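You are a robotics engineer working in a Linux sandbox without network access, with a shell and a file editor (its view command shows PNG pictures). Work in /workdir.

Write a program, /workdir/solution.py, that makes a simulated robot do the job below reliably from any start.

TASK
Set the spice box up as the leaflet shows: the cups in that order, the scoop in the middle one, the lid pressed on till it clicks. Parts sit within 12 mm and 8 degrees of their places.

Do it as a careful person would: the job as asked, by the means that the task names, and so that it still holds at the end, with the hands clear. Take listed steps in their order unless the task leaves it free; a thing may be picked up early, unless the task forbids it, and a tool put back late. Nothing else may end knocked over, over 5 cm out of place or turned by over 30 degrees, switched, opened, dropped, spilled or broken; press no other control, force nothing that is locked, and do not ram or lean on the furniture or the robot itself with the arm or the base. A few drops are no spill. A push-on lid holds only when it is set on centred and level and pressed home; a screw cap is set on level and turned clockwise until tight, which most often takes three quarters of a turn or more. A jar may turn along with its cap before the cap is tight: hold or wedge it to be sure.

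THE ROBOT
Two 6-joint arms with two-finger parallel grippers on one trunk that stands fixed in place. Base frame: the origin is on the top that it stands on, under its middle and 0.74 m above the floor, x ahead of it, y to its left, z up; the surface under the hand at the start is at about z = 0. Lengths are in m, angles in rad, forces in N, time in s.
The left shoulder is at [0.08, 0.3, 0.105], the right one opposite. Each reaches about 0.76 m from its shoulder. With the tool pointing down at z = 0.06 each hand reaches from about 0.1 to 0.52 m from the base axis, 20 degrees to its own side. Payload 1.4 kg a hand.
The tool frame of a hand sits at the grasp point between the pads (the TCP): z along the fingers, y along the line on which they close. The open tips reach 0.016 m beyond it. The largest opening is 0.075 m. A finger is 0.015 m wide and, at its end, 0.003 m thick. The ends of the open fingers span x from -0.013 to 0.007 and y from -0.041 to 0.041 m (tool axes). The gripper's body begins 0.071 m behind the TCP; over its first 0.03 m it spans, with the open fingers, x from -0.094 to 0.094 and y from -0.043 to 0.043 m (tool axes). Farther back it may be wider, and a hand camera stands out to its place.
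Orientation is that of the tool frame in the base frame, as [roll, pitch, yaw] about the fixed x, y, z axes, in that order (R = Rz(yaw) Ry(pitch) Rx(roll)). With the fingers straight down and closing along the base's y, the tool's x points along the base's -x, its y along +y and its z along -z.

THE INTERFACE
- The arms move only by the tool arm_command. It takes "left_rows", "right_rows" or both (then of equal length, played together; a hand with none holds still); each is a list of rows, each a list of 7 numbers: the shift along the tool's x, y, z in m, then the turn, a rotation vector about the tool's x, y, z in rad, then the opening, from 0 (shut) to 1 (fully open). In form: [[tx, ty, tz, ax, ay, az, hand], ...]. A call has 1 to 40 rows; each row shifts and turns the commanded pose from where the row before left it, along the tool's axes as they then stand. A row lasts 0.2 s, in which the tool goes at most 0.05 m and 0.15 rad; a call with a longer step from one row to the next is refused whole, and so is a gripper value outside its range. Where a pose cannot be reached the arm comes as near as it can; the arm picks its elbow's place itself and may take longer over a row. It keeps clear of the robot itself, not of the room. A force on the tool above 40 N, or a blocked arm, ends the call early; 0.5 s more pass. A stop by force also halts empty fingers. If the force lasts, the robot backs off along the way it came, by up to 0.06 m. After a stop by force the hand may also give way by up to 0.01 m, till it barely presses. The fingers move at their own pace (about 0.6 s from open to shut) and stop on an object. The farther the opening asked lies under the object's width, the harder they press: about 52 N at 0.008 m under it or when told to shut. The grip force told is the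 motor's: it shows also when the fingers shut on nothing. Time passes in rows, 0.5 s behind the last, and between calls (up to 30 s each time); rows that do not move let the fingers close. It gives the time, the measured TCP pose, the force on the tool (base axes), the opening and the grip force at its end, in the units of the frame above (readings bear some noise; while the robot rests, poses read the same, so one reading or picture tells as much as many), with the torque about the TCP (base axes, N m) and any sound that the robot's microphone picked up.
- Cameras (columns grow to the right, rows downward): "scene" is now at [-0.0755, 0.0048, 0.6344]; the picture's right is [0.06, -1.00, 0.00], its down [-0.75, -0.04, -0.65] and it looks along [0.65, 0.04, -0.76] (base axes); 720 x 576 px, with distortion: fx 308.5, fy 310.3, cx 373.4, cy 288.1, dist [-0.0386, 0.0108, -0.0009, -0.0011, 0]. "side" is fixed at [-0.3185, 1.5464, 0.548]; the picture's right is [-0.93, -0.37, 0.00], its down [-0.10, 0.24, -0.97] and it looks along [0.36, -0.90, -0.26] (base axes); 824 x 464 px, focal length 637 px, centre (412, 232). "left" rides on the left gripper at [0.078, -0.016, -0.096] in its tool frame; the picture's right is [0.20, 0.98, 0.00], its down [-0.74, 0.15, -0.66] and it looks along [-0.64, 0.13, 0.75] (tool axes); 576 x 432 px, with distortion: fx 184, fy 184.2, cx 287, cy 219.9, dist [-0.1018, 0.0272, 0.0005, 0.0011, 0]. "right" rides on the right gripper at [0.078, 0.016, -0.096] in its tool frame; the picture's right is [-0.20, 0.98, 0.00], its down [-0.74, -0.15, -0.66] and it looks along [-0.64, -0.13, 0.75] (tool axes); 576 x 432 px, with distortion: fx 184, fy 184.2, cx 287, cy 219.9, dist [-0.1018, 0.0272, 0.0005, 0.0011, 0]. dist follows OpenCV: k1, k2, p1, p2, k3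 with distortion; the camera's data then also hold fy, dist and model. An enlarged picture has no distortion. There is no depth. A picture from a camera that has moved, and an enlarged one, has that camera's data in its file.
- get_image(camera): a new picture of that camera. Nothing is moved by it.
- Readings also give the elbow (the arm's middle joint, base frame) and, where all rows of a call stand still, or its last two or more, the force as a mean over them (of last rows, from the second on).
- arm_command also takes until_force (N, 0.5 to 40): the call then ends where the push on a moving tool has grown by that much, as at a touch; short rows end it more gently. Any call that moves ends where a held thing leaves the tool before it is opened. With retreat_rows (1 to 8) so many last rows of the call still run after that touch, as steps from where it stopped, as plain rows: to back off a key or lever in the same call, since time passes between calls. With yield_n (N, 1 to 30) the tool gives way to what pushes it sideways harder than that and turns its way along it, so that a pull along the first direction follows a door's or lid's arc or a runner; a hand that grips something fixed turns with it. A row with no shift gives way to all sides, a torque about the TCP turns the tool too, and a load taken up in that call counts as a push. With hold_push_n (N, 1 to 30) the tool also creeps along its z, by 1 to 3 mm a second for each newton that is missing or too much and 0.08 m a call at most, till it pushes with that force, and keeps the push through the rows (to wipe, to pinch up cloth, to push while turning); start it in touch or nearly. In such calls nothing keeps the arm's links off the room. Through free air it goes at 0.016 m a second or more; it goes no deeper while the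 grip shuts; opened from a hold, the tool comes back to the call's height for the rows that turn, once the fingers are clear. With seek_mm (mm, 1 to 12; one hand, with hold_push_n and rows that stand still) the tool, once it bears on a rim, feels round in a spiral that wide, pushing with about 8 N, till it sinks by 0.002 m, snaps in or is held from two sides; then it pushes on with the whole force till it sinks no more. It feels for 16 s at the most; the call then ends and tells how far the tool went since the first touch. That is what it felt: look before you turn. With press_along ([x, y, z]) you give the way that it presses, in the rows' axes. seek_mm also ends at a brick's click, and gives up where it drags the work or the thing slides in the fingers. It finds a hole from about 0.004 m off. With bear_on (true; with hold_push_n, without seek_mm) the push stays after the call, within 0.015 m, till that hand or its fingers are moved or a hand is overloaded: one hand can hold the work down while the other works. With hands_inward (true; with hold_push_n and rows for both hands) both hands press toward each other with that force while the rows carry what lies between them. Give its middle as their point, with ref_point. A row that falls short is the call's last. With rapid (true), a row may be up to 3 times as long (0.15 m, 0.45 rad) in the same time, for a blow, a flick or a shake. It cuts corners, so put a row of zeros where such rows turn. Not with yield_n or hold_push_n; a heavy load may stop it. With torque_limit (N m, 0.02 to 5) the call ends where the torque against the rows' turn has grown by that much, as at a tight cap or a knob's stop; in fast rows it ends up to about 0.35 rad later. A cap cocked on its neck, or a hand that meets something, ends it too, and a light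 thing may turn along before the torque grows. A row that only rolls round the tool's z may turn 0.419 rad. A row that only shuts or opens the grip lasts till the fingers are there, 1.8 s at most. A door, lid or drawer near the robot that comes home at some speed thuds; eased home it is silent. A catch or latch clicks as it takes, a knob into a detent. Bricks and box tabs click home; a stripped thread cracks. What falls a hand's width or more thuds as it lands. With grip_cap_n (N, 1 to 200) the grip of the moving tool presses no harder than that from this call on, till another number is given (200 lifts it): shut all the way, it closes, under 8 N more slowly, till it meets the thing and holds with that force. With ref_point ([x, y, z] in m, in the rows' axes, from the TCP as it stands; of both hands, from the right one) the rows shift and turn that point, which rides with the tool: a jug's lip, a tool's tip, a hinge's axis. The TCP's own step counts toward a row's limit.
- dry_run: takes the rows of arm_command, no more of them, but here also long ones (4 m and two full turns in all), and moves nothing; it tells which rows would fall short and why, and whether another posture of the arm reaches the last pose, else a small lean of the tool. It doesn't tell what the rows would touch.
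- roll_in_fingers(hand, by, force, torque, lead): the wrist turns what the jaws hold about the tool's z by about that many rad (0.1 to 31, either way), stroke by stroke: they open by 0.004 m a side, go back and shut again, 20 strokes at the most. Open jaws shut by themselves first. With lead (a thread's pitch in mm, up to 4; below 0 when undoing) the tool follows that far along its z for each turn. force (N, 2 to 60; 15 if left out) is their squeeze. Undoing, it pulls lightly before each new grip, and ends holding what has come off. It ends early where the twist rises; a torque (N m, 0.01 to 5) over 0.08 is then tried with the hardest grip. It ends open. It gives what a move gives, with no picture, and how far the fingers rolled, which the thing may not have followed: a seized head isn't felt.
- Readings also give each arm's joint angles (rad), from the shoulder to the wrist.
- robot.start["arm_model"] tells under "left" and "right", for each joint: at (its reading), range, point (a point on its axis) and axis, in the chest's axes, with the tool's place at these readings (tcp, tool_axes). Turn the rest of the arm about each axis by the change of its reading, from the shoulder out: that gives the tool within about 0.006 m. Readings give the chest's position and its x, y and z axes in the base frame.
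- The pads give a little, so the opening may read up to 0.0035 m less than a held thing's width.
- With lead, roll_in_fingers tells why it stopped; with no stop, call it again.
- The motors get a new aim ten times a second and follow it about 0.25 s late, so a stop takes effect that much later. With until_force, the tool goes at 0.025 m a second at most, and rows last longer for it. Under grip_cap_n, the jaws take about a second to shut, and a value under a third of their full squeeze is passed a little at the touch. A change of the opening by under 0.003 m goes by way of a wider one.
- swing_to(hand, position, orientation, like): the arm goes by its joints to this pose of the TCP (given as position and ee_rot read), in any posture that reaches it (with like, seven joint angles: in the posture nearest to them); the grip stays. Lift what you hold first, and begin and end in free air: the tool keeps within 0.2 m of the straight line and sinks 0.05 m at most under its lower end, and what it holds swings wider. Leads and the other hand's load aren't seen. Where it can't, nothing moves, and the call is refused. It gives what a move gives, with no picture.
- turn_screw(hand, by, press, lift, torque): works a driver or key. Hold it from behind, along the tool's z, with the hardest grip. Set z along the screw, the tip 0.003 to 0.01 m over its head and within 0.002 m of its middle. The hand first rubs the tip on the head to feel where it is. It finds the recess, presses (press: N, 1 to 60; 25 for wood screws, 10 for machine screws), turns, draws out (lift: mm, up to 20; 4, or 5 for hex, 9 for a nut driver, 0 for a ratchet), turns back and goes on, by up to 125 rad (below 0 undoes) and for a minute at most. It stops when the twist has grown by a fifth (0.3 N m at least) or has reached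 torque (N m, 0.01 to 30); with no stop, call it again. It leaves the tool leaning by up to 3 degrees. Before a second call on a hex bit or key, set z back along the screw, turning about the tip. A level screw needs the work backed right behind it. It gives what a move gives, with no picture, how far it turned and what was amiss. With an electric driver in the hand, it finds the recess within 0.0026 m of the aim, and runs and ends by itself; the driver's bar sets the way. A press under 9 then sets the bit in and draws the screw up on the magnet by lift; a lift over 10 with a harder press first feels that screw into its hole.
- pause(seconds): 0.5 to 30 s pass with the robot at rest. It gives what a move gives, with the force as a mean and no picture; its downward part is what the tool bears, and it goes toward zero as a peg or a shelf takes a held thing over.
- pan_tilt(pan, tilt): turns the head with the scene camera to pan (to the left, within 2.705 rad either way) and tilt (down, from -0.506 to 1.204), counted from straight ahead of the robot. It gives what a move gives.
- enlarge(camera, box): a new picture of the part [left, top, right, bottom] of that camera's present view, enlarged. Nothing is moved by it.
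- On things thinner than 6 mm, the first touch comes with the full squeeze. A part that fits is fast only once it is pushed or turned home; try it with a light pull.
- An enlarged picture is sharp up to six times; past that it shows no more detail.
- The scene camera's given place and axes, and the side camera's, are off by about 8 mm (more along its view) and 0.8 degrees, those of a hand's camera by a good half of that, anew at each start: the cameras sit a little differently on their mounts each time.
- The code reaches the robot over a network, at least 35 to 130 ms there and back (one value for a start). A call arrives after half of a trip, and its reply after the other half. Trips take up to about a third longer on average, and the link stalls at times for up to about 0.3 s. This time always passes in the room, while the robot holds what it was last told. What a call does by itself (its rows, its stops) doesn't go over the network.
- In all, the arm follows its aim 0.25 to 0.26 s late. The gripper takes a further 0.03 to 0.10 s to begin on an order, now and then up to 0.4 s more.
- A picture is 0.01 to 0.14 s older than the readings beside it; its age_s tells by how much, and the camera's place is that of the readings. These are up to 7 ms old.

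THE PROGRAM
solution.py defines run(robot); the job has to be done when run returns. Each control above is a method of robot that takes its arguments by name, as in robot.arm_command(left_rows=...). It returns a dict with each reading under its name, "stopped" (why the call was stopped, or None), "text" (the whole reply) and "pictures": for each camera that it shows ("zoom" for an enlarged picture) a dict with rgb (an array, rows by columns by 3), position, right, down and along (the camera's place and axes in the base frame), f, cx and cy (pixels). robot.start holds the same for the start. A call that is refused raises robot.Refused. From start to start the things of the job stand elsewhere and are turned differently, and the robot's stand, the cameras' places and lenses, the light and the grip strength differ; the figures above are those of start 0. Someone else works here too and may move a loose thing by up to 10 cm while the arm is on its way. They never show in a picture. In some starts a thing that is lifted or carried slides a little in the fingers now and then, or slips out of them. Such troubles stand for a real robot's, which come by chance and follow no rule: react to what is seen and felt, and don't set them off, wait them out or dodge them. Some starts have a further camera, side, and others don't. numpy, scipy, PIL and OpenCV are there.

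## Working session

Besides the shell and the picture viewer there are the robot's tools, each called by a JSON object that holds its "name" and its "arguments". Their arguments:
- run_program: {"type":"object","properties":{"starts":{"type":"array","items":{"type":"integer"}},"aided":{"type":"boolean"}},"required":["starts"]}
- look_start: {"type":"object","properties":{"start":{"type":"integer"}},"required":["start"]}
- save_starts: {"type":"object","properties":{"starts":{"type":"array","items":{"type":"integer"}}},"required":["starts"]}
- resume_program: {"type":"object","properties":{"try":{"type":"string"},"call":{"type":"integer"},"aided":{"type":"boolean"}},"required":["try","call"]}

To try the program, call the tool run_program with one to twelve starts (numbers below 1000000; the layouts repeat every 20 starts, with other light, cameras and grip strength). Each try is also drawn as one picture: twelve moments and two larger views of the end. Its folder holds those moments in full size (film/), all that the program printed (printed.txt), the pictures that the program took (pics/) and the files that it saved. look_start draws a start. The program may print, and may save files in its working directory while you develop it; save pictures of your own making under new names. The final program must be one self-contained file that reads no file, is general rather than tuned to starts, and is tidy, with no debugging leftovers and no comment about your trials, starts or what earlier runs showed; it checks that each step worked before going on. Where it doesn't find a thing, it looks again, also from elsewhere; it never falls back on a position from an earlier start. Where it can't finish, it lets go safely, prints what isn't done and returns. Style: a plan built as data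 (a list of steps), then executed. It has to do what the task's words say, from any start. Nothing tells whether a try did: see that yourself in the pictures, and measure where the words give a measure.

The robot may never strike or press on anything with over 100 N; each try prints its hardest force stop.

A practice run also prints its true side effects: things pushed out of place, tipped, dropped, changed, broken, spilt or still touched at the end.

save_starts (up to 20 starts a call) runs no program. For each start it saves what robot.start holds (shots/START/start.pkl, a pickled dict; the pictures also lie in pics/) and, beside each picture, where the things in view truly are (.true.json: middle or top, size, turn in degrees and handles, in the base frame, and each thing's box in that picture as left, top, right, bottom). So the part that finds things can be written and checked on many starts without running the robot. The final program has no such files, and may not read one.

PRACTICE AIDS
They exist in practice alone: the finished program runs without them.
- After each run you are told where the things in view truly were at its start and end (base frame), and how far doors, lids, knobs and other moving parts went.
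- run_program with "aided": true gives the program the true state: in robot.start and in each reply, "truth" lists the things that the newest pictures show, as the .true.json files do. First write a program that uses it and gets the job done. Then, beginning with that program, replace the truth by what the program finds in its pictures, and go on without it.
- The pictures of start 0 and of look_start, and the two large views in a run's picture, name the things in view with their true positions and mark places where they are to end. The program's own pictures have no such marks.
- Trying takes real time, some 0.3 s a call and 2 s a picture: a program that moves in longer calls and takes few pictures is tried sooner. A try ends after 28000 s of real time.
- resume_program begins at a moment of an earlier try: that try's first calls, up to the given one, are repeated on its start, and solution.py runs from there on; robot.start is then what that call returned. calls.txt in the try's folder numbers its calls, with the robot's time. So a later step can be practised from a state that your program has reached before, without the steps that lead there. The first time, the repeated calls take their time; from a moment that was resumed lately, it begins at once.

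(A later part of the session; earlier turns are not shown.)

```bash
cd /workdir; cat src/a_head.py src/b_view.py
```

```text
"""Sets up the spice box as its leaflet shows: seven cups, the scoop, the lid.

The head camera finds the things.  Every grip and every placing is then steered
with the hand's camera, which measures the rims of cups and tin against the
fingertips, so that the errors of the arm's own readings drop out.
"""
import functools
import heapq
import itertools
import re
from collections import Counter, namedtuple

import cv2
import numpy as np
from scipy.optimize import linear_sum_assignment
from scipy.spatial.transform import Rotation

UP = np.array([0.0, 0.0, 1.0])
FINGERS_DOWN = np.diag([-1.0, 1.0, -1.0])

# The ring of cups as the leaflet shows it from above: clockwise from the far side.
MIDDLE = "turmeric"
RING = ["chilli", "coconut", "mustard", "pink salt", "cardamom", "cumin"]
CUPS = [MIDDLE] + RING

# How the spices look (red, green, blue).
COLOURS = {"turmeric": (155, 107, 31), "chilli": (120, 38, 39), "coconut": (184, 177, 172), "mustard": (30, 32, 42),
           "pink salt": (160, 108, 118), "cardamom": (84, 112, 65), "cumin": (85, 66, 50)}

# The things (m).  A rim's radius is that of the middle of its top face.
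RIM_WIDTH = 0.0015
CUP_RIM, CUP_RADIUS, CUP_WALL, CUP_FOOT, CUP_HEIGHT, SPICE_DEPTH = 0.02725, 0.0278, 0.0268, 0.0264, 0.042, 0.013
TIN_RIM, TIN_INSIDE, TIN_HEIGHT, TIN_FLOOR = 0.0904, 0.0895, 0.05, 0.004
BOWL, BOWL_WALL, BOWL_TAPER, BOWL_DEPTH, BOWL_FOOT, SCOOP_HEIGHT = 0.012, 0.00105, 0.0005, 0.0075, 0.0081, 0.012
HANDLE_END, HANDLE_HALF, HANDLE_THICK, HANDLE_BEVEL = 0.0319, 0.0039, 0.0025, 0.00085
KNOB, KNOB_BEVEL, KNOB_HEAD, KNOB_NECK, KNOB_HEIGHT = 0.0159, 0.002, 0.0158, 0.0116, 0.0252
LID_RADIUS, LID_HEIGHT, LID_PROUD = 0.096, 0.037, 0.028
TRAY_FLOOR, TRAY_HEIGHT, TRAY_RIM = 0.004, 0.012, 0.006
RING_RADIUS = 0.0587
LEAFLET_HALF, LEAFLET_HEIGHT, LEAFLET_LEAN = 0.21, 0.265, 0.49

# The hand (m, rad, N).
FULL_GAP = 0.075
FINGERTIP = np.array([0.0, 0.0, 0.016])
CARRY_HEIGHT = 0.12
OPEN_GROUND = 0.44
RUN_UP = np.array([0.018, 0.014, 0.014, 0.03, 0.03, 0.03])
SETTLING_ROWS = 3
LEVEL, SLANTED, LEANING, TOPPLED = 0.1, 0.17, 0.25, 0.8
TOUCH, PRESS = 12, 28


class Trouble(Exception):
    """A step did not work out."""


# ---------------------------------------------------------------- geometry

def turn(vector):
    return cv2.Rodrigues(np.asarray(vector, float))[0]


def turn_vector(matrix):
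    return Rotation.from_matrix(matrix).as_rotvec()


def unit(vector):
    vector = np.asarray(vector, float)
    return vector / np.maximum(np.linalg.norm(vector, axis=-1, keepdims=True), 1e-12)


def length(vector):
    return float(np.linalg.norm(vector))


def wrap(angle):
    return (angle + np.pi) % (2 * np.pi) - np.pi


def heading(angle):
    return np.array([np.cos(angle), np.sin(angle), 0.0])


def bearing(vector):
    return float(np.arctan2(vector[1], vector[0]))


def at_height(point, z):
    return np.array([point[0], point[1], z])


def proper(matrix):
    u, _, vt = np.linalg.svd(matrix)
    return u @ vt


def align(a, b):
    """The least turn that takes direction a to direction b."""
    a, b = unit(a), unit(b)
    axis = np.cross(a, b)
    return turn(unit(axis) * np.arctan2(length(axis), a @ b))


def attitude(yaw, tilt, lean=0.0):
    """Tool axes: facing along yaw, the fingers tilted ahead about the line on which they close."""
    return turn([0, 0, yaw]) @ turn([0, -tilt, 0]) @ turn([lean, 0, 0]) @ FINGERS_DOWN


def attitude_angles(axes):
    yaw, pitch, lean = Rotation.from_matrix(axes @ FINGERS_DOWN).as_euler("ZYX")
    return yaw, -pitch, lean


def circle(centre, normal, radius, count=96):
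    """Points of a circle and its tangents there."""
    a = unit(np.cross([0, 1, 0], normal))
    b = np.cross(unit(normal), a)
    t = np.arange(count)[:, None] * 2 * np.pi / count
    return centre + radius * (np.cos(t) * a + np.sin(t) * b), np.cos(t) * b - np.sin(t) * a


def from_leaflet(points, leaflet):
    """How far points keep from the leaflet's board and from the room behind it."""
    x, y, z = leaflet.own(points).T
    before = z * np.sin(LEAFLET_LEAN) - x * np.cos(LEAFLET_LEAN)
    return np.maximum.reduce([before, np.abs(y) - LEAFLET_HALF, z - LEAFLET_HEIGHT]).min()


class Solid(namedtuple("Solid", "centre axes seen", defaults=(np.eye(3), 0.0))):
    """A thing's pose: the middle of its top and its axes, with the share of its edges that a picture showed."""

    @property
    def normal(self):
        return self.axes[:, 2]

    @property
    def yaw(self):
        return bearing(self.axes[:, 0])

    @property
    def slant(self):
        return float(np.arccos(min(self.axes[2, 2], 1.0)))

    def at(self, point):
        return self.centre + point @ self.axes.T

    def own(self, point):
        return (point - self.centre) @ self.axes

    def carrying(self, other):
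        """A pose that is given in this one's axes, in the axes that this one is given in."""
        return Solid(self.at(other.centre), self.axes @ other.axes, other.seen)

    def relative(self, other):
        return Solid(self.own(other.centre), self.axes.T @ other.axes, other.seen)

    def upright(self):
        return self._replace(axes=turn(self.yaw * UP))

# ---------------------------------------------------------------- pictures

class View:
    """A picture with its camera's model; place and axes may be given in any frame."""

    def __init__(self, picture, place=None, axes=None):
        self.image = np.asarray(picture["rgb"], np.float32)
        self.size = np.array(self.image.shape[1::-1])
        self.focal = np.array([picture["f"], picture.get("fy", picture["f"])], float)
        self.middle = np.array([picture["cx"], picture["cy"]], float) - 0.5
        self.bend = np.array(picture.get("dist", np.zeros(5)), float)
        self.place = np.array(picture["position"], float) if place is None else place
        given = np.column_stack([picture["right"], picture["down"], picture["along"]])
        self.axes = proper(given) if axes is None else axes

    def _distortion(self, q):
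        k1, k2, p1, p2, _ = self.bend
        x, y = q[..., 0], q[..., 1]
        r = np.minimum(x * x + y * y, 9.0)
        shift = np.stack([2 * p1 * x * y + p2 * (r + 2 * x * x), p1 * (r + 2 * y * y) + 2 * p2 * x * y], -1)
        return (1 + k1 * r + k2 * r * r)[..., None], shift

    def pixel(self, points):
        local = (points - self.place) @ self.axes
        q = local[..., :2] / np.maximum(local[..., 2:], 1e-3)
        gain, shift = self._distortion(q)
        return (q * gain + shift) * self.focal + self.middle

    def ray(self, pixels):
        q = seen = (np.asarray(pixels, float) - self.middle) / self.focal
        for _ in range(15):
            gain, shift = self._distortion(q)
            q = (seen - shift) / gain
        return unit(np.concatenate([q, np.ones_like(q[..., :1])], -1)) @ self.axes.T

    def on_level(self, pixels, z):
        rays = self.ray(pixels)
        return self.place + rays * (z - self.place[2]) / rays[..., 2:]

    def shows(self, pixels, margin=2):
        return np.all((pixels >= margin) & (pixels <= self.size - 1 - margin), -1)

    def scale(self, point):
        """Pixels to the metre at a point."""
        across = unit(np.cross(point - self.place, self.axes[:, 1]))
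        return 1e3 * length(self.pixel(point + 1e-3 * across) - self.pixel(point))

    def outline(self, points, tangents):
        """Pixels of a curve and the picture's normals to it."""
        pixels = self.pixel(points)
        t = unit(self.pixel(points + 1e-4 * tangents) - pixels)
        return pixels, np.stack([-t[..., 1], t[..., 0]], -1)


def sample(image, pixels):
    pixels = np.asarray(pixels, np.float32)
    if pixels.ndim == 2:
        return sample(image, pixels[None])[0]
    if len(pixels) > 20000:
        return np.concatenate([sample(image, part) for part in np.array_split(pixels, 2)])
    return cv2.remap(image, pixels[..., 0], pixels[..., 1], cv2.INTER_LINEAR, borderMode=cv2.BORDER_REPLICATE)


def blur(image, sigma):
    return cv2.GaussianBlur(image, (0, 0), max(sigma, 0.5))


class Steps:
    """Responds to edges at which a one-channel image rises along the normal."""

    def __init__(self, image, width):
        self.width = width
        self.image = blur(image, 0.3 * width)

    def __call__(self, pixels, normals):
        side = 0.5 * self.width * normals
        return sample(self.image, pixels + side) - sample(self.image, pixels - side)


class Edges:
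    """Responds to any change of colour along the normal."""

    def __init__(self, image, width):
        self.width = width
        image = blur(image, 0.25 * np.median(width))
        self.slopes = [cv2.Sobel(image, cv2.CV_32F, *order, scale=0.25) for order in ((1, 0), (0, 1))]

    def __call__(self, pixels, normals):
        normals = np.float32(normals)
        slope = sample(self.slopes[0], pixels) * normals[:, :1] + sample(self.slopes[1], pixels) * normals[:, 1:]
        return np.sqrt(np.einsum("...i,...i", slope, slope))


class Rims:
    """Responds to a mirroring rim: a thin bright line from afar, the innermost band of any shade from close by."""

    def __init__(self, image, width):
        self.wide = width > 2.6
        self.width = np.maximum(width, 1.8)
        self.edges = Edges(image, 0.5 * self.width)
        self.whiteness = blur(image.min(axis=2), 0.5)

    def __call__(self, pixels, normals):
        side = 0.5 * self.width[:, None] * normals
        outer, middle, inner, within = (self.edges(pixels + k * side, normals) for k in (1, 0, -1, -3))
        left, line, right = (sample(self.whiteness, pixels + k * side) for k in (2.4, 0, -2.4))
        return np.where(self.wide, 1.5 * (np.sqrt(outer * inner) - middle) - within, line - np.maximum(left, right))


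def best_shift(detector, pixels, normals, reach):
    """The shift within reach (pixels) that lays a curve best on the detector's marks, and its score."""
    pace = max(1.0, 0.6 * np.median(detector.width), reach / 30)
    shifts = np.stack(np.meshgrid(ticks(reach, pace), ticks(reach, pace)), -1).reshape(-1, 1, 2)
    scores = np.sqrt(np.clip(detector(shifts + pixels, normals), 0, 20)).mean(1)
    return shifts[np.argmax(scores), 0], scores.max()


def nearest_marks(detector, pixels, normals, reach):
    """For each point of a curve: how far along the normal the best mark lies, and its strength."""
    steps = ticks(reach + 0.125, 0.125)[:, None]
    response = detector(pixels + (steps * detector.width)[..., None] * normals, normals)
    best = np.argmax((response * (1 - 0.5 * (steps / reach) ** 2))[1:-1], 0) + 1
    a, b, c = (response[best + k, np.arange(len(best))] for k in (-1, 0, 1))
    return (steps[best, 0] + np.clip((a - c) / (2 * np.minimum(a - 2 * b + c, -1e-6)), -0.5, 0.5) / 8) * detector.width, b


def fit_curve(view, detector, model, guess, spread, prior=None, reaches=(3, 2, 1, 1), faint=4.0):
    """Fits model(x) -> (points, tangents) to a picture.  Gives x and which points were seen."""
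    x, spread = np.array(guess, float), np.array(spread, float)
    prior = x.copy() if prior is None else np.array(prior, float)
    for reach in reaches:
        pixels, normals = view.outline(*model(x))
        offsets, strength = nearest_marks(detector, pixels, normals, reach)
        marks = pixels + offsets[:, None] * normals
        trust = np.clip((strength / faint - 1) / 4, 0, 1) * view.shows(marks)
        slopes = np.stack([((view.pixel(model(x + 1e-3 * d)[0]) - pixels) * normals).sum(1) * 1e3
                           for d in np.diag(spread)], 1)
        for stage in range(7):
            miss = ((marks - view.pixel(model(x)[0])) * normals).sum(1)
            cut = max(reach * (0.9 - 0.1 * stage), 0.4) * detector.width
            weights = trust * np.maximum(1 - (miss / cut) ** 2, 0) ** 2 * 4 / cut ** 2
            normal = slopes.T @ (slopes * weights[:, None]) + np.eye(len(x))
            x = x + spread * np.linalg.solve(normal, slopes.T @ (weights * miss) - (x - prior) / spread)
    return x, (trust > 0.1) & (np.abs(miss) < np.maximum(0.25 * detector.width, 1.0))


def ticks(reach, pace):
    count = int(reach / pace + 0.5)
    return np.arange(-count, count + 1) * reach / max(count, 1)


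def peaks(points, scores, apart, count):
    """The indices of the best points that lie apart from each other."""
    chosen, scores = [], np.array(scores, float)
    while len(chosen) < count and np.isfinite(scores.max()):
        chosen.append(int(np.argmax(scores)))
        scores[np.linalg.norm(points - points[chosen[-1]], axis=1) < apart] = -np.inf
    return chosen


def find_ring(view, guess, radius, search, depth, slant, cups=(), trust=0.02):
    """Looks for a rim within search (m) across, depth (m) along its axis and slant (rad) of the guess.

    The rims of cups, given by their offsets, are fitted along with it.  With a
    small trust (m) the rim stays near the guessed depth unless the picture says otherwise.
    """
    rims = [(np.zeros(3), radius, 96)] + [(offset, CUP_RIM, 48) for offset in cups]
    points, tangents = (np.vstack(part) for part in zip(*(circle(c, UP, r, n) for c, r, n in rims)))
    frame = guess.axes

    def model(x, every=1):
        axes = frame @ turn(x[3:])
        return guess.at(x[:3]) + points[::every] @ axes.T, tangents[::every] @ axes.T

    curve, along = model(np.zeros(6))
    pixels, normals = view.outline(curve, along)
    beside = view.pixel(curve + RIM_WIDTH * np.cross(along, guess.normal))
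    widths = np.clip(np.abs(((beside - pixels) * normals).sum(1)), 0, 16)
    pace = max(0.0015, search / 10)
    rough = Edges(view.image, np.clip(1.2 * np.median(widths) * pace / RIM_WIDTH, 3, 16))
    sight = frame.T @ (guess.centre - view.place)
    steps = ticks(depth, 0.6 * pace * abs(sight[2]) / radius)
    shifts = np.array([[x, y, 0] + far * sight / sight[2] for far in steps
                       for x in ticks(search, pace) for y in ticks(search, pace)])
    seeds, scores = [], []
    for a, b in itertools.product(ticks(slant, 1.5 * pace / radius), repeat=2):
        trial = view.pixel(model(np.array([0, 0, 0, a, b, 0]), 2)[0] + (shifts @ frame.T)[:, None])
        scores.append((np.sqrt(np.minimum(rough(trial, normals[::2]), 20)) * view.shows(trial)).mean(1))
        seeds.append(np.hstack([shifts, np.tile([a, b, 0], (len(shifts), 1))]))
    seeds, detector, fits = np.vstack(seeds), Rims(view.image, widths), []
    for index in peaks(seeds * [1, 1, 1, radius, radius, 0], np.hstack(scores), 2 * pace, 6 if search > 0.015 else 3):
        spread = [0.02, 0.02, trust, slant, slant, 0.05 if np.abs(cups).max(initial=0) > 0.03 else 1e-6]
        fits.append(fit_curve(view, detector, model, seeds[index], spread, np.zeros(6), (4, 3, 2, 1, 1)))
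    x, seen = max(fits, key=lambda fit: fit[1].sum())
    return Solid(guess.at(x[:3]), frame @ turn(x[3:]), seen.sum() / 96)
```

```bash
cd /workdir; cat src/b_view_solids.py src/e_survey.py
```

```text
# How a fallen cup may come to rest: on its side or on its head, each also propped up by something.
TUMBLES = [turn(slant * heading(yaw)) for slant, count in ((1.2, 16), (np.pi / 2, 24), (2.9, 6), (np.pi, 1))
           for yaw in np.arange(count) * 2 * np.pi / count]


def hoop(radius, z, count=40):
    """An upright circle, with tangents that run anticlockwise."""
    return circle(z * UP, UP, radius, count)


def stroke(a, b, count):
    return np.linspace(a, b, count + 2)[1:-1], np.tile(unit(np.subtract(b, a)), (count, 1))


def flanks(eye, radius, top, bottom, count):
    """The two straight edges of an upright cylinder."""
    spread = np.arccos(min(radius / max(length(eye[:2]), 1e-6), 1.0))
    return [stroke(*(radius * heading(bearing(eye) + side * spread) + z * UP for z in (top, bottom)[::side]), count)
            for side in (-1, 1)]


def passing(eye, points, z):
    """Where the lines of sight to the points pass a height."""
    return points + (eye - points) * (z - points[:, 2:]) / (eye[2] - points[:, 2:])


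def radial(points):
    return np.linalg.norm(points[..., :2], axis=-1)


def only(curve, keep):
    return curve[0][keep], curve[1][keep]


def joined(curves):
    return tuple(np.vstack(part) for part in zip(*curves))


def scoop_edges(eye):
    """The edges of the scoop that show from a point.  Its x runs along the handle, its z out of the bowl."""
    def in_sight(points):
        x, y, _ = passing(eye, points, 0.0).T
        return (x < 0) | (x > HANDLE_END) | (np.abs(y) > HANDLE_HALF + 0.0005)
    outer, foot = hoop(BOWL, 0.0), hoop(BOWL - BOWL_TAPER, -BOWL_FOOT)
    floor = hoop(BOWL - BOWL_WALL - BOWL_TAPER, -BOWL_DEPTH)
    curves = [hoop(BOWL - BOWL_WALL, 0.0), only(outer, in_sight(outer[0]))]
    if eye[2] > 0:
        curves.append(only(floor, radial(passing(eye, floor[0], 0.0)) < BOWL - 2 * BOWL_WALL))
        curves.append(only(foot, (((eye - foot[0]) * foot[0])[:, :2].sum(1) > 0) & in_sight(foot[0])
                           & (radial(passing(eye, foot[0], 0.0)) > BOWL + BOWL_WALL)))
    root, end, half = BOWL + BOWL_WALL, HANDLE_END - HANDLE_BEVEL, HANDLE_HALF - HANDLE_BEVEL
    corners = np.array([[root, -half, 0], [end, -half, 0], [end, half, 0], [root, half, 0]])
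    for a, b, count in zip(corners, corners[1:], (16, 8, 16)):
        out = unit(np.cross(b - a, eye - a)) * np.sign(eye[2])
        edge = HANDLE_BEVEL * out - (HANDLE_BEVEL if out[2] > 0 else HANDLE_THICK - HANDLE_BEVEL) * UP
        curves.append(stroke(a + edge, b + edge, count))
    return joined(curves)


def knob_edges(eye):
    """The outline of the lid's knob from a point; its top is at the origin."""
    top, upper = hoop(KNOB - KNOB_BEVEL, 0.0), hoop(KNOB, -KNOB_BEVEL)
    lower, neck = hoop(KNOB, -KNOB_HEAD), hoop(KNOB_NECK, -KNOB_HEIGHT)
    facing = [((eye - points) * points)[:, :2].sum(1) > 0 for points, _ in (upper, lower)]
    over = radial(passing(eye, top[0], -KNOB_BEVEL))
    curves = [only(top, (over > KNOB) & ~facing[0]), only(upper, (over < KNOB) & ~facing[0]),
              only(lower, facing[1] & (radial(passing(eye, lower[0], -KNOB_HEIGHT)) > KNOB_NECK + 0.001)),
              only(neck, facing[1] & (radial(passing(eye, neck[0], -KNOB_HEAD)) > KNOB + 0.0005))]
    return joined(curves + flanks(eye, KNOB, -KNOB_BEVEL, -KNOB_HEAD, 5))


def tin_edges(eye):
    """The outer edge of the tin's rim, and the near side of its foot."""
    foot = hoop(TIN_RIM, 0.001 - TIN_HEIGHT, 64)
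    return joined([hoop(TIN_RIM + RIM_WIDTH / 2, 0.0, 64), only(foot, ((eye - foot[0]) * foot[0])[:, :2].sum(1) > 0)])


def fallen_edges(eye):
    """The edges of a cup that show from a point on any side of it.  Its middle is at the origin, its open end up."""
    top = CUP_HEIGHT / 2
    curves = flanks(eye, CUP_WALL, top, -top, 9) if radial(eye) > CUP_WALL else []
    for radius, z in ((CUP_RADIUS, top), (CUP_FOOT, 0.001 - top)):
        points, tangents = hoop(radius, z)
        sights = unit(eye - points)
        shown = ((sights * points)[:, :2].sum(1) > 0) | (np.sign(z) * sights[:, 2] > 0.15)
        curves.append(only((points, tangents), shown & (np.abs((sights * tangents).sum(1)) < 0.85)))
    if unit(eye - top * UP)[2] > 0.15:
        spice = hoop(CUP_FOOT, top - SPICE_DEPTH)
        curves.append(only(spice, radial(passing(eye, spice[0], top)) < CUP_FOOT - 0.002))
    return joined(curves)


def fit_solid(view, detector, edges, guess, spread, reaches):
    """Fits the edges of a rigid thing to a picture; spread is how far it may lie from the guess (m and rad)."""
    def moved(x):
        return guess.carrying(Solid(x[:3], turn(x[3:])))

    def model(x):
        pose = moved(x)
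        return pose.at(points), tangents @ pose.axes.T

    x = np.zeros(6)
    for stage in (reaches, (1, 1)):
        points, tangents = edges(moved(x).own(view.place))
        x, seen = fit_curve(view, detector, model, x, spread, np.zeros(6), stage)
    response = detector(*view.outline(*model(x)))
    return moved(x)._replace(seen=(seen * np.sqrt(np.clip(response / 25, 0, 1))).mean())


def slid(view, pose, shift):
    """A pose moved across the line of sight by so many pixels."""
    return pose._replace(centre=view.place + view.ray(view.pixel(pose.centre) + shift) * length(pose.centre - view.place))


def goldness(image):
    gold = (image[..., :2].min(-1) - image[..., 2]) / (image.max(-1) + 12)
    return np.clip((gold - 0.17) / 0.12, 0, 1)


def scoop_seeds(view, guess, search):
    """Poses in which the scoop would cover what is golden within search (m) of a point."""
    scale, slants = view.scale(guess), np.radians([-60, -40, -20, 0, 20, 40, 60])
    gold = blur(goldness(view.image), 0.0007 * scale)
    inside = np.vstack([hoop(0.009, 0.0, 10)[0], hoop(0.004, 0.0, 4)[0],
                        stroke([BOWL, 0, 0], [HANDLE_END, 0, 0], 8)[0]])
    outside = np.vstack([only(hoop(BOWL + 0.003, 0.0, 14), hoop(1, 0, 14)[0][:, 0] < 0.7)[0], [[HANDLE_END + 0.003, 0, 0]]]
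                        + [stroke([0.016, y, 0], [HANDLE_END, y, 0], 4)[0] for y in (-0.0075, 0.0075)])
    cells = guess + np.array([[x, y, 0] for x in ticks(search, 0.002) for y in ticks(search, 0.002)])
    bowls = sample(blur(gold, 0.005 * scale), view.pixel(cells))
    cells = cells[bowls >= 0.75 * bowls.max()]
    cells = cells[::len(cells) // 150 + 1]
    attitudes = Rotation.from_euler("ZYX", list(itertools.product(ticks(np.pi, 0.17)[1:], slants[1:-1], slants))).as_matrix()
    points = np.einsum("aij,pj->api", attitudes, np.vstack([inside, outside]))
    values = np.array([sample(gold, view.pixel(cell + points)) for cell in cells])
    scores = values[..., :len(inside)].mean(-1) - values[..., len(inside):].mean(-1)
    scores += 0.05 * attitudes[:, 2, 2] - (attitudes[:, :, 2] @ unit(view.place - guess) < 0.2)
    seeds = np.hstack([cells[scores.argmax(0)], 0.012 * attitudes[:, :, 2], 0.012 * attitudes[:, :, 0]])
    level = np.where(attitudes[:, 2, 2] > 0.99, scores.max(0), -np.inf)
    chosen = peaks(seeds, scores.max(0), 0.005, 16) + peaks(seeds, level, 0.001, 4)
    return [Solid(seeds[i, :3], attitudes[i]) for i in chosen]


def find_scoop(view, guess, search, slant):
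    """Looks for the scoop within search (m) and slant (rad) of a guess."""
    scale = view.scale(guess.centre)
    detector = Edges(view.image, max(0.0006 * scale, 1.8))

    def merit(fit):
        return fit.seen - (4 * (fit.centre - guess.centre)[2] / length(guess.centre - view.place)) ** 2

    def fitted(starts, reaches):
        fits = [fit_solid(view, detector, scoop_edges, start, [0.01] * 3 + [0.3] * 3, reaches) for start in starts]
        return [fit if fit.normal @ guess.normal > np.cos(slant + 0.1) and fit.normal @ unit(view.place - fit.centre) > 0.1
                else fit._replace(seen=0.0) for fit in fits]

    def refined(best):
        for _ in range(4):
            sight = best.centre - view.place
            mirrored = (np.eye(3) - 2 * np.outer(unit(sight), unit(sight))) @ best.axes * [1, 1, -1]
            nudges = [np.zeros(3)] + [0.2 * sign * axis for sign in (-1, 1) for axis in np.eye(3)[:2]]
            starts = [Solid(best.centre + far * sight, axes @ turn(nudge))
                      for far in (-0.13, -0.07, 0, 0.07) for nudge in nudges for axes in (best.axes, mirrored)]
            starts += [best._replace(axes=best.axes @ turn(angle * UP)) for angle in ticks(0.4, 0.05)]
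            better = max(fitted(starts, (2, 1.5, 1)), key=merit)
            if merit(better) <= merit(best):
                break
            best = better
        return best

    points, tangents = scoop_edges(guess.own(view.place))
    outline = view.outline(guess.at(points), tangents @ guess.axes.T)
    starts = [slid(view, guess, best_shift(Edges(view.image, 0.002 * scale), *outline, search * scale)[0])]
    starts += scoop_seeds(view, guess.centre, search) if slant > 0.5 else [guess]
    fits = fitted([start._replace(centre=start.centre + far * (start.centre - view.place))
                   for start in starts for far in (-0.07, -0.035, 0.0, 0.05)], (4, 3, 2, 1))
    attitudes = np.array([fit.axes.ravel() for fit in fits])
    return max((refined(fits[i]) for i in peaks(attitudes, list(map(merit, fits)), 0.5, 2 if slant > 0.5 else 1)), key=merit)


def find_knob(view, guess, search, slant):
    """Looks for the lid's dark knob within search (m) and slant (rad) of a guess."""
    scale = view.scale(guess.centre)
    detector = Steps(60 * np.log(view.image.sum(-1) + 30), max(0.0006 * scale, 1.8))
    rough = Steps(detector.image, 0.002 * scale)
    points, tangents = knob_edges(guess.own(view.place))
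    fits = []
    for far in (-0.1, 0, 0.1):
        start = guess._replace(centre=guess.centre + far * (guess.centre - view.place))
        shift, _ = best_shift(rough, *view.outline(start.at(points), tangents @ guess.axes.T), search * scale)
        fits.append(fit_solid(view, detector, knob_edges, slid(view, start, shift), [0.01] * 3 + [slant, slant, 1e-6],
                              (5, 4, 3, 2, 1)))
    return max(fits, key=lambda fit: fit.seen)


def find_cup(view, guess, search, slant):
    return find_ring(view, guess, CUP_RIM, search, 0.7 * search, slant)


def find_fallen(view, guess, search, slant):
    """Looks for a cup that lies or stands on its head, within search (m) and slant (rad) of a guess."""
    def merit(fit):
        evidence = (fit.seen - 0.4) * len(fallen_edges(fit.own(view.place))[0]) * (fit.slant > TOPPLED)
        return evidence + 0.5 * fit.normal @ guess.normal - (30 * (fit.centre - guess.centre)[2] / length(sight)) ** 2

    def fitted(starts):
        return [fit_solid(view, detector, fallen_edges, start, [0.01] * 3 + [0.2, 0.2, 1e-6], (4, 3, 2, 1)) for start in starts]

    scale, sight = view.scale(guess.centre), guess.centre - view.place
    width = max(0.001 * scale, 1.8)
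    rough, detector, seeds = Edges(view.image, 0.004 * scale), Edges(0.5 * width * view.image, width), []
    for pose in (guess._replace(axes=axes) for axes in TUMBLES if axes[:, 2] @ guess.normal >= np.cos(slant)):
        points, tangents = fallen_edges(pose.own(view.place))
        shift, score = best_shift(rough, *view.outline(pose.at(points), tangents @ pose.axes.T), search * scale)
        seeds.append(slid(view, pose, shift)._replace(seen=score))
    best = max(fitted(seed._replace(centre=seed.centre + far * sight) for far in (-0.05, 0, 0.05)
                      for seed in sorted(seeds, key=lambda seed: -seed.seen)[:16]), key=merit)
    return max([best] + fitted(Solid(best.centre + far * sight, best.axes @ end_up) for far in (-0.06, -0.03, 0, 0.03, 0.06)
                               for end_up in (np.eye(3), FINGERS_DOWN)), key=merit)

# ---------------------------------------------------------------- looking over the table

CELL = 0.001
TABLE = np.stack(np.meshgrid(np.arange(0.0, 0.7, CELL), np.arange(-0.76, 0.7, CELL), [0.0], indexing="ij"), -1)[:, :, 0]
TILES = [[left, top, left + 0.4, top + 0.4] for left in (0.0, 0.3, 0.6) for top in (0.2, 0.52)]


def from_above(views, images, z):
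    """The images laid on a level plane; where several show a cell, the one that has it nearest its middle."""
    plan, best = None, np.zeros(TABLE.shape[:2])
    for view, image in zip(views, images):
        coarse = view.pixel(TABLE[::10, ::10] + [4.5 * CELL, 4.5 * CELL, z]).astype(np.float32)
        pixels = cv2.resize(coarse, None, fx=10, fy=10, interpolation=cv2.INTER_LINEAR)
        inset = np.minimum(pixels, view.size - 1 - pixels).min(-1)
        part = sample(image, pixels)
        plan = np.zeros_like(part) if plan is None else plan
        plan[inset > best], best = part[inset > best], np.maximum(best, inset)
    return plan


def shifted(plan, vector):
    matrix = np.array([[1, 0, -vector[1] / CELL], [0, 1, -vector[0] / CELL]])
    return cv2.warpAffine(plan, matrix, plan.shape[::-1], borderMode=cv2.BORDER_REPLICATE)


def ring_scores(whiteness, radius):
    """How well a thin bright ring fits around each cell."""
    scores = np.zeros_like(whiteness)
    for way in map(heading, np.arange(24) * np.pi / 24):
        line = whiteness - np.maximum(shifted(whiteness, 0.003 * way), shifted(whiteness, -0.003 * way))
        line = blur(np.sqrt(np.clip(line, 0, 20)), 30 * radius)
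        scores += shifted(line, radius * way) + shifted(line, -radius * way)
    return scores / 48


def spice_colour(view, top):
    """The colour of what a cup holds."""
    points = top + np.vstack([hoop(radius, -SPICE_DEPTH, 24)[0] for radius in (0.005, 0.01, 0.015, 0.02)])
    in_sight = radial(passing(view.place, points, top[2]) - top) < 0.021
    return np.median(sample(view.image, view.pixel(points[in_sight])), 0)


def spot_scores(plan, inner, outer):
    """By how much each cell stands out from its surroundings on nearly all sides."""
    plan = blur(plan, inner / CELL)
    around = np.sort([shifted(plan, outer * heading(angle)) for angle in np.arange(8) * np.pi / 4], 0)
    return plan - around[-2]


def tray_tint(image):
    """How blue or teal a picture is."""
    return (image[..., 1:].mean(2) - image[..., 0]) / (image.max(2) + 12)


def colour_code(colour):
    red, green, blue = np.log(np.add(colour, 4.0))
    return np.array([red - green, blue - green, 0.35 * green])


class Survey:
    """One look over the table with the head's camera."""

    def __init__(self, robot, leaflet):
        self.robot = robot
        self.whole = View(robot.get_image(camera="scene")["pictures"]["scene"])
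        self.tiles = [self.enlarge([int(value) for value in np.tile(self.whole.size, 2) * tile]) for tile in TILES]
        self.whiteness = self.plan(lambda image: image.min(2), TIN_HEIGHT - 0.004)
        self.leaflet = leaflet or self.find_leaflet()

    def enlarge(self, box):
        return View(self.robot.enlarge(camera="scene", box=box)["pictures"]["zoom"])

    def zoom(self, centre, radius):
        return self.enlarge(box_around(self.whole, circle(centre, UP, radius)[0], 4))

    def tile(self, point):
        return max(self.tiles, key=lambda view: np.minimum(view.pixel(point), view.size - view.pixel(point)).min())

    def plan(self, measure, z):
        return from_above(self.tiles, [measure(view.image) for view in self.tiles], z)

    def best_cells(self, scores, z, apart, count):
        """The places of the highest peaks of a plan, but for those in the leaflet's drawings."""
        tops = (scores == cv2.dilate(scores, np.ones((15, 15)))) & (scores > 0)
        points = TABLE[tops] + z * UP
        points = points[peaks(points, scores[tops], apart, 4 * count)] if tops.any() else []
        return list(filter(self.is_open, points))[:count]

    def is_open(self, point):
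        """Whether a point lies clear of the leaflet, and the leaflet leaves the view of it free."""
        return not self.leaflet or from_leaflet(np.linspace(point, self.whole.place, 100), self.leaflet) > point[2] / 2

    def cup_rim(self, point):
        """The rim at a point, from a closer look if there is a doubt."""
        found = find_ring(self.tile(point), Solid(point), CUP_RIM, 0.003, 0.0, 0.01, trust=0.003)
        if 0.35 < found.seen < 0.9:
            view = self.zoom(point, CUP_RIM + 0.02)
            level, leaning = (find_ring(view, Solid(point), CUP_RIM, search, 0.0, slant, trust=trust)
                              for search, slant, trust in ((0.003, 0.01, 0.003), (0.008, 0.3, 0.01)))
            found = leaning if leaning.seen > max(level.seen + 0.15, 0.75) else level
        found = self.lowered(found, point[2])
        return found if found.slant > LEVEL else found.upright()

    def lowered(self, found, z):
        """A pose moved along the line of sight to the height that it is known to have."""
        return found._replace(centre=passing(self.whole.place, found.centre[None], z)[0])

    def tin(self, lid):
        """The tin, by its bright rim and its outline.  Where the lid lies, more of them must show."""
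        fits = []
        for point in self.best_cells(ring_scores(self.whiteness, TIN_RIM), TIN_HEIGHT, 0.03, 3):
            view = self.tile(point)
            rim = find_ring(view, Solid(point), TIN_RIM, 0.016, 0.0, 0.01, trust=0.003).upright()
            body = fit_solid(view, Edges(view.image, 2.0), tin_edges, rim, [0.003] * 3 + [0.01, 0.01, 1e-6], (2, 1))
            doubt = 0.15 if lid and radial(lid.centre - rim.centre) < 0.06 else 0.0
            fits.append(self.lowered(rim, TIN_HEIGHT)._replace(seen=(rim.seen + body.seen) / 2 - doubt))
        log("  survey tin", np.array([fit.seen for fit in fits]))
        return {"tin": fit for fit in sorted(fits, key=lambda fit: fit.seen) if fit.seen > 0.45}

    def find_leaflet(self):
        """The middle of the white board's foot; its x points back, the way it leans."""
        side, rise = np.array([0, LEAFLET_HALF, 0]), 0.12 * np.array([np.tan(LEAFLET_LEAN), 0, 1])
        points, tangents = joined([stroke(rise - side, -side, 12), stroke(-side, side, 30), stroke(side, side + rise, 12)])
        whiteness = 60 * np.log(self.whole.image.min(2) + 30)
        cells, trials = TABLE[400:650:5, 300:1100:5].reshape(-1, 3), []
        for yaw in ticks(0.16, 0.02):
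            axes = turn(yaw * UP)
            pixels = self.whole.pixel(cells[:, None] + points @ axes.T)
            normals = self.whole.outline(cells.mean(0) + points @ axes.T, tangents @ axes.T)[1]
            scores = np.sqrt(np.clip(Steps(whiteness, 4)(pixels, normals) / 25, 0, 1)).mean(1)
            trials.append(Solid(cells[np.argmax(scores)], axes, scores.max()))
        best = max(trials, key=lambda trial: trial.seen)
        return best if best.seen > 0.6 else None

    def cups(self, names):
        """The cups that show, told apart by their colours."""
        points = self.best_cells(ring_scores(self.whiteness, CUP_RIM), CUP_HEIGHT + TRAY_FLOOR / 2, 0.045, len(names) + 3)
        rims = [rim for rim in map(self.cup_rim, points) if rim.seen > 0.62]
        costs = np.array([[length(colour_code(spice_colour(self.whole, rim.centre)) - colour_code(COLOURS[name]))
                           + 0.6 * (1 - rim.seen) for rim in rims] + [0.5] * len(names) for name in names])
        log("  survey cups", np.array([r.seen for r in rims]), np.array([costs[i, j] for i, j in zip(*linear_sum_assignment(costs))]))
        return {names[i]: rims[j] for i, j in zip(*linear_sum_assignment(costs)) if j < len(rims)}

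    def fallen_cups(self, first, others):
        """What looks like a cup on its side or on its head, where the table has changed since the first look."""
        now, before = (from_above([view], [np.log(view.image + 20)], CUP_RADIUS) for view in (self.whole, first.whole))
        change = blur(np.minimum(np.abs(blur(now - before, 1.5)).mean(2), 0.2), 0.016 / CELL) * (TABLE[..., 0] > 0.07)
        fits = [find_fallen(self.zoom(point, 0.08), Solid(point), 0.03, np.pi)
                for point in self.best_cells(change * (change > 0.08), CUP_RADIUS, 0.03, 20)]
        log("  survey fallen", *["%.2f %s t%.0f" % (f.seen, np.round(f.centre, 3), np.degrees(f.slant)) for f in sorted(fits, key=lambda fit: -fit.seen)[:4]])
        fits = [self.lowered(fit, CUP_RADIUS) for fit in fits if fit.seen > 0.58 and abs(fit.centre[2] - CUP_RADIUS) < 0.04]
        return [fit for fit in sorted(fits, key=lambda fit: -fit.seen) if all(radial(fit.centre - other) > 0.04 for other in others)]

    def lid(self):
        z = TRAY_FLOOR + LID_HEIGHT
        darkness = self.plan(lambda image: -np.log(image.max(2) + 10), z - 0.011)
        fits = [find_knob(self.tile(point), Solid(point), 0.025, 0.02)
                for point in self.best_cells(spot_scores(darkness, 0.006, 0.04), z, 0.04, 14)]
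        for fit in sorted(fits, key=lambda fit: -fit.seen)[:3]:
            found = find_knob(self.zoom(fit.centre, 0.05), self.lowered(fit, z), 0.01, 0.05)
            log("  survey lid", fit.seen, found.seen, found.centre)
            if found.seen > 0.68 and abs(found.centre[2] - z) < 0.07:
                return {"lid": self.lowered(found, z).upright()}
        return {}

    def scoop(self, cups):
        z = SCOOP_HEIGHT + TRAY_FLOOR / 2
        scores = spot_scores(self.plan(goldness, z), 0.005, 0.03)
        points = [point for point in self.best_cells(scores * (scores > 0.3), z, 0.04, 8)
                  if all(radial(passing(self.whole.place, point[None], cup[2]) - cup)[0] > CUP_RADIUS for cup in cups)]
        for point in points[:4]:
            found = find_scoop(self.zoom(point, 0.05), Solid(point), 0.02, 1.3)
            log("  survey scoop", found.seen, found.centre)
            if found.seen > 0.72 and abs(found.centre[2] - z) < 0.04 and found.normal @ unit(self.whole.place - point) > 0.25:
                return {"scoop": self.lowered(found, z)}
        return {}

    def tray_rim(self, point):
        """Points along the top of a tray's rim, where it passes near a point."""
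        away = radial(TABLE - point)
        tint = blur(self.plan(tray_tint, 0.008), 1) * (away < 0.075)
        patches = cv2.findContours(np.uint8(tint > max(0.25, 0.65 * tint.max())), cv2.RETR_EXTERNAL, cv2.CHAIN_APPROX_SIMPLE)
        patches = [patch for patch in patches[0] if cv2.contourArea(patch) * CELL ** 2 > 0.0002]
        tray = np.zeros(away.shape, np.uint8)
        if patches:
            cv2.fillConvexPoly(tray, cv2.convexHull(np.vstack(patches)), 1)
        inset = cv2.distanceTransform(tray, cv2.DIST_L2, 5) * CELL
        return TABLE[(np.abs(inset - TRAY_RIM / 2) < CELL / 2) & (away < 0.055)][::2] + TRAY_HEIGHT * UP

    def bare_spots(self):
        """Places with nothing but the table top or a tray's floor around them."""
        colours = from_above([self.whole], [self.whole.image], 0.0)
        plan = np.log(colours + 10)
        hues = blur(plan - plan.mean(2, keepdims=True), 3)
        inside = (np.abs(TABLE[..., 0] - 0.28) < 0.16) & (np.abs(TABLE[..., 1]) < 0.36)
        edges = np.abs(blur(plan, 1.5) - blur(plan, 5)).mean(2) > 0.03
        table = np.linalg.norm(hues - np.median(hues[:250][inside[:250]], 0), axis=2) < 0.12
        tray = blur(tray_tint(colours), 3) > 0.25
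        room = cv2.distanceTransform(np.uint8(~edges & (table | tray)), cv2.DIST_L2, 5) * CELL * inside
        points, room = TABLE[::10, ::10].reshape(-1, 3), room[::10, ::10].ravel()
        return [points[i] for i in peaks(points, np.where(room > 0.045, room, -np.inf), 0.045, 40)]
```

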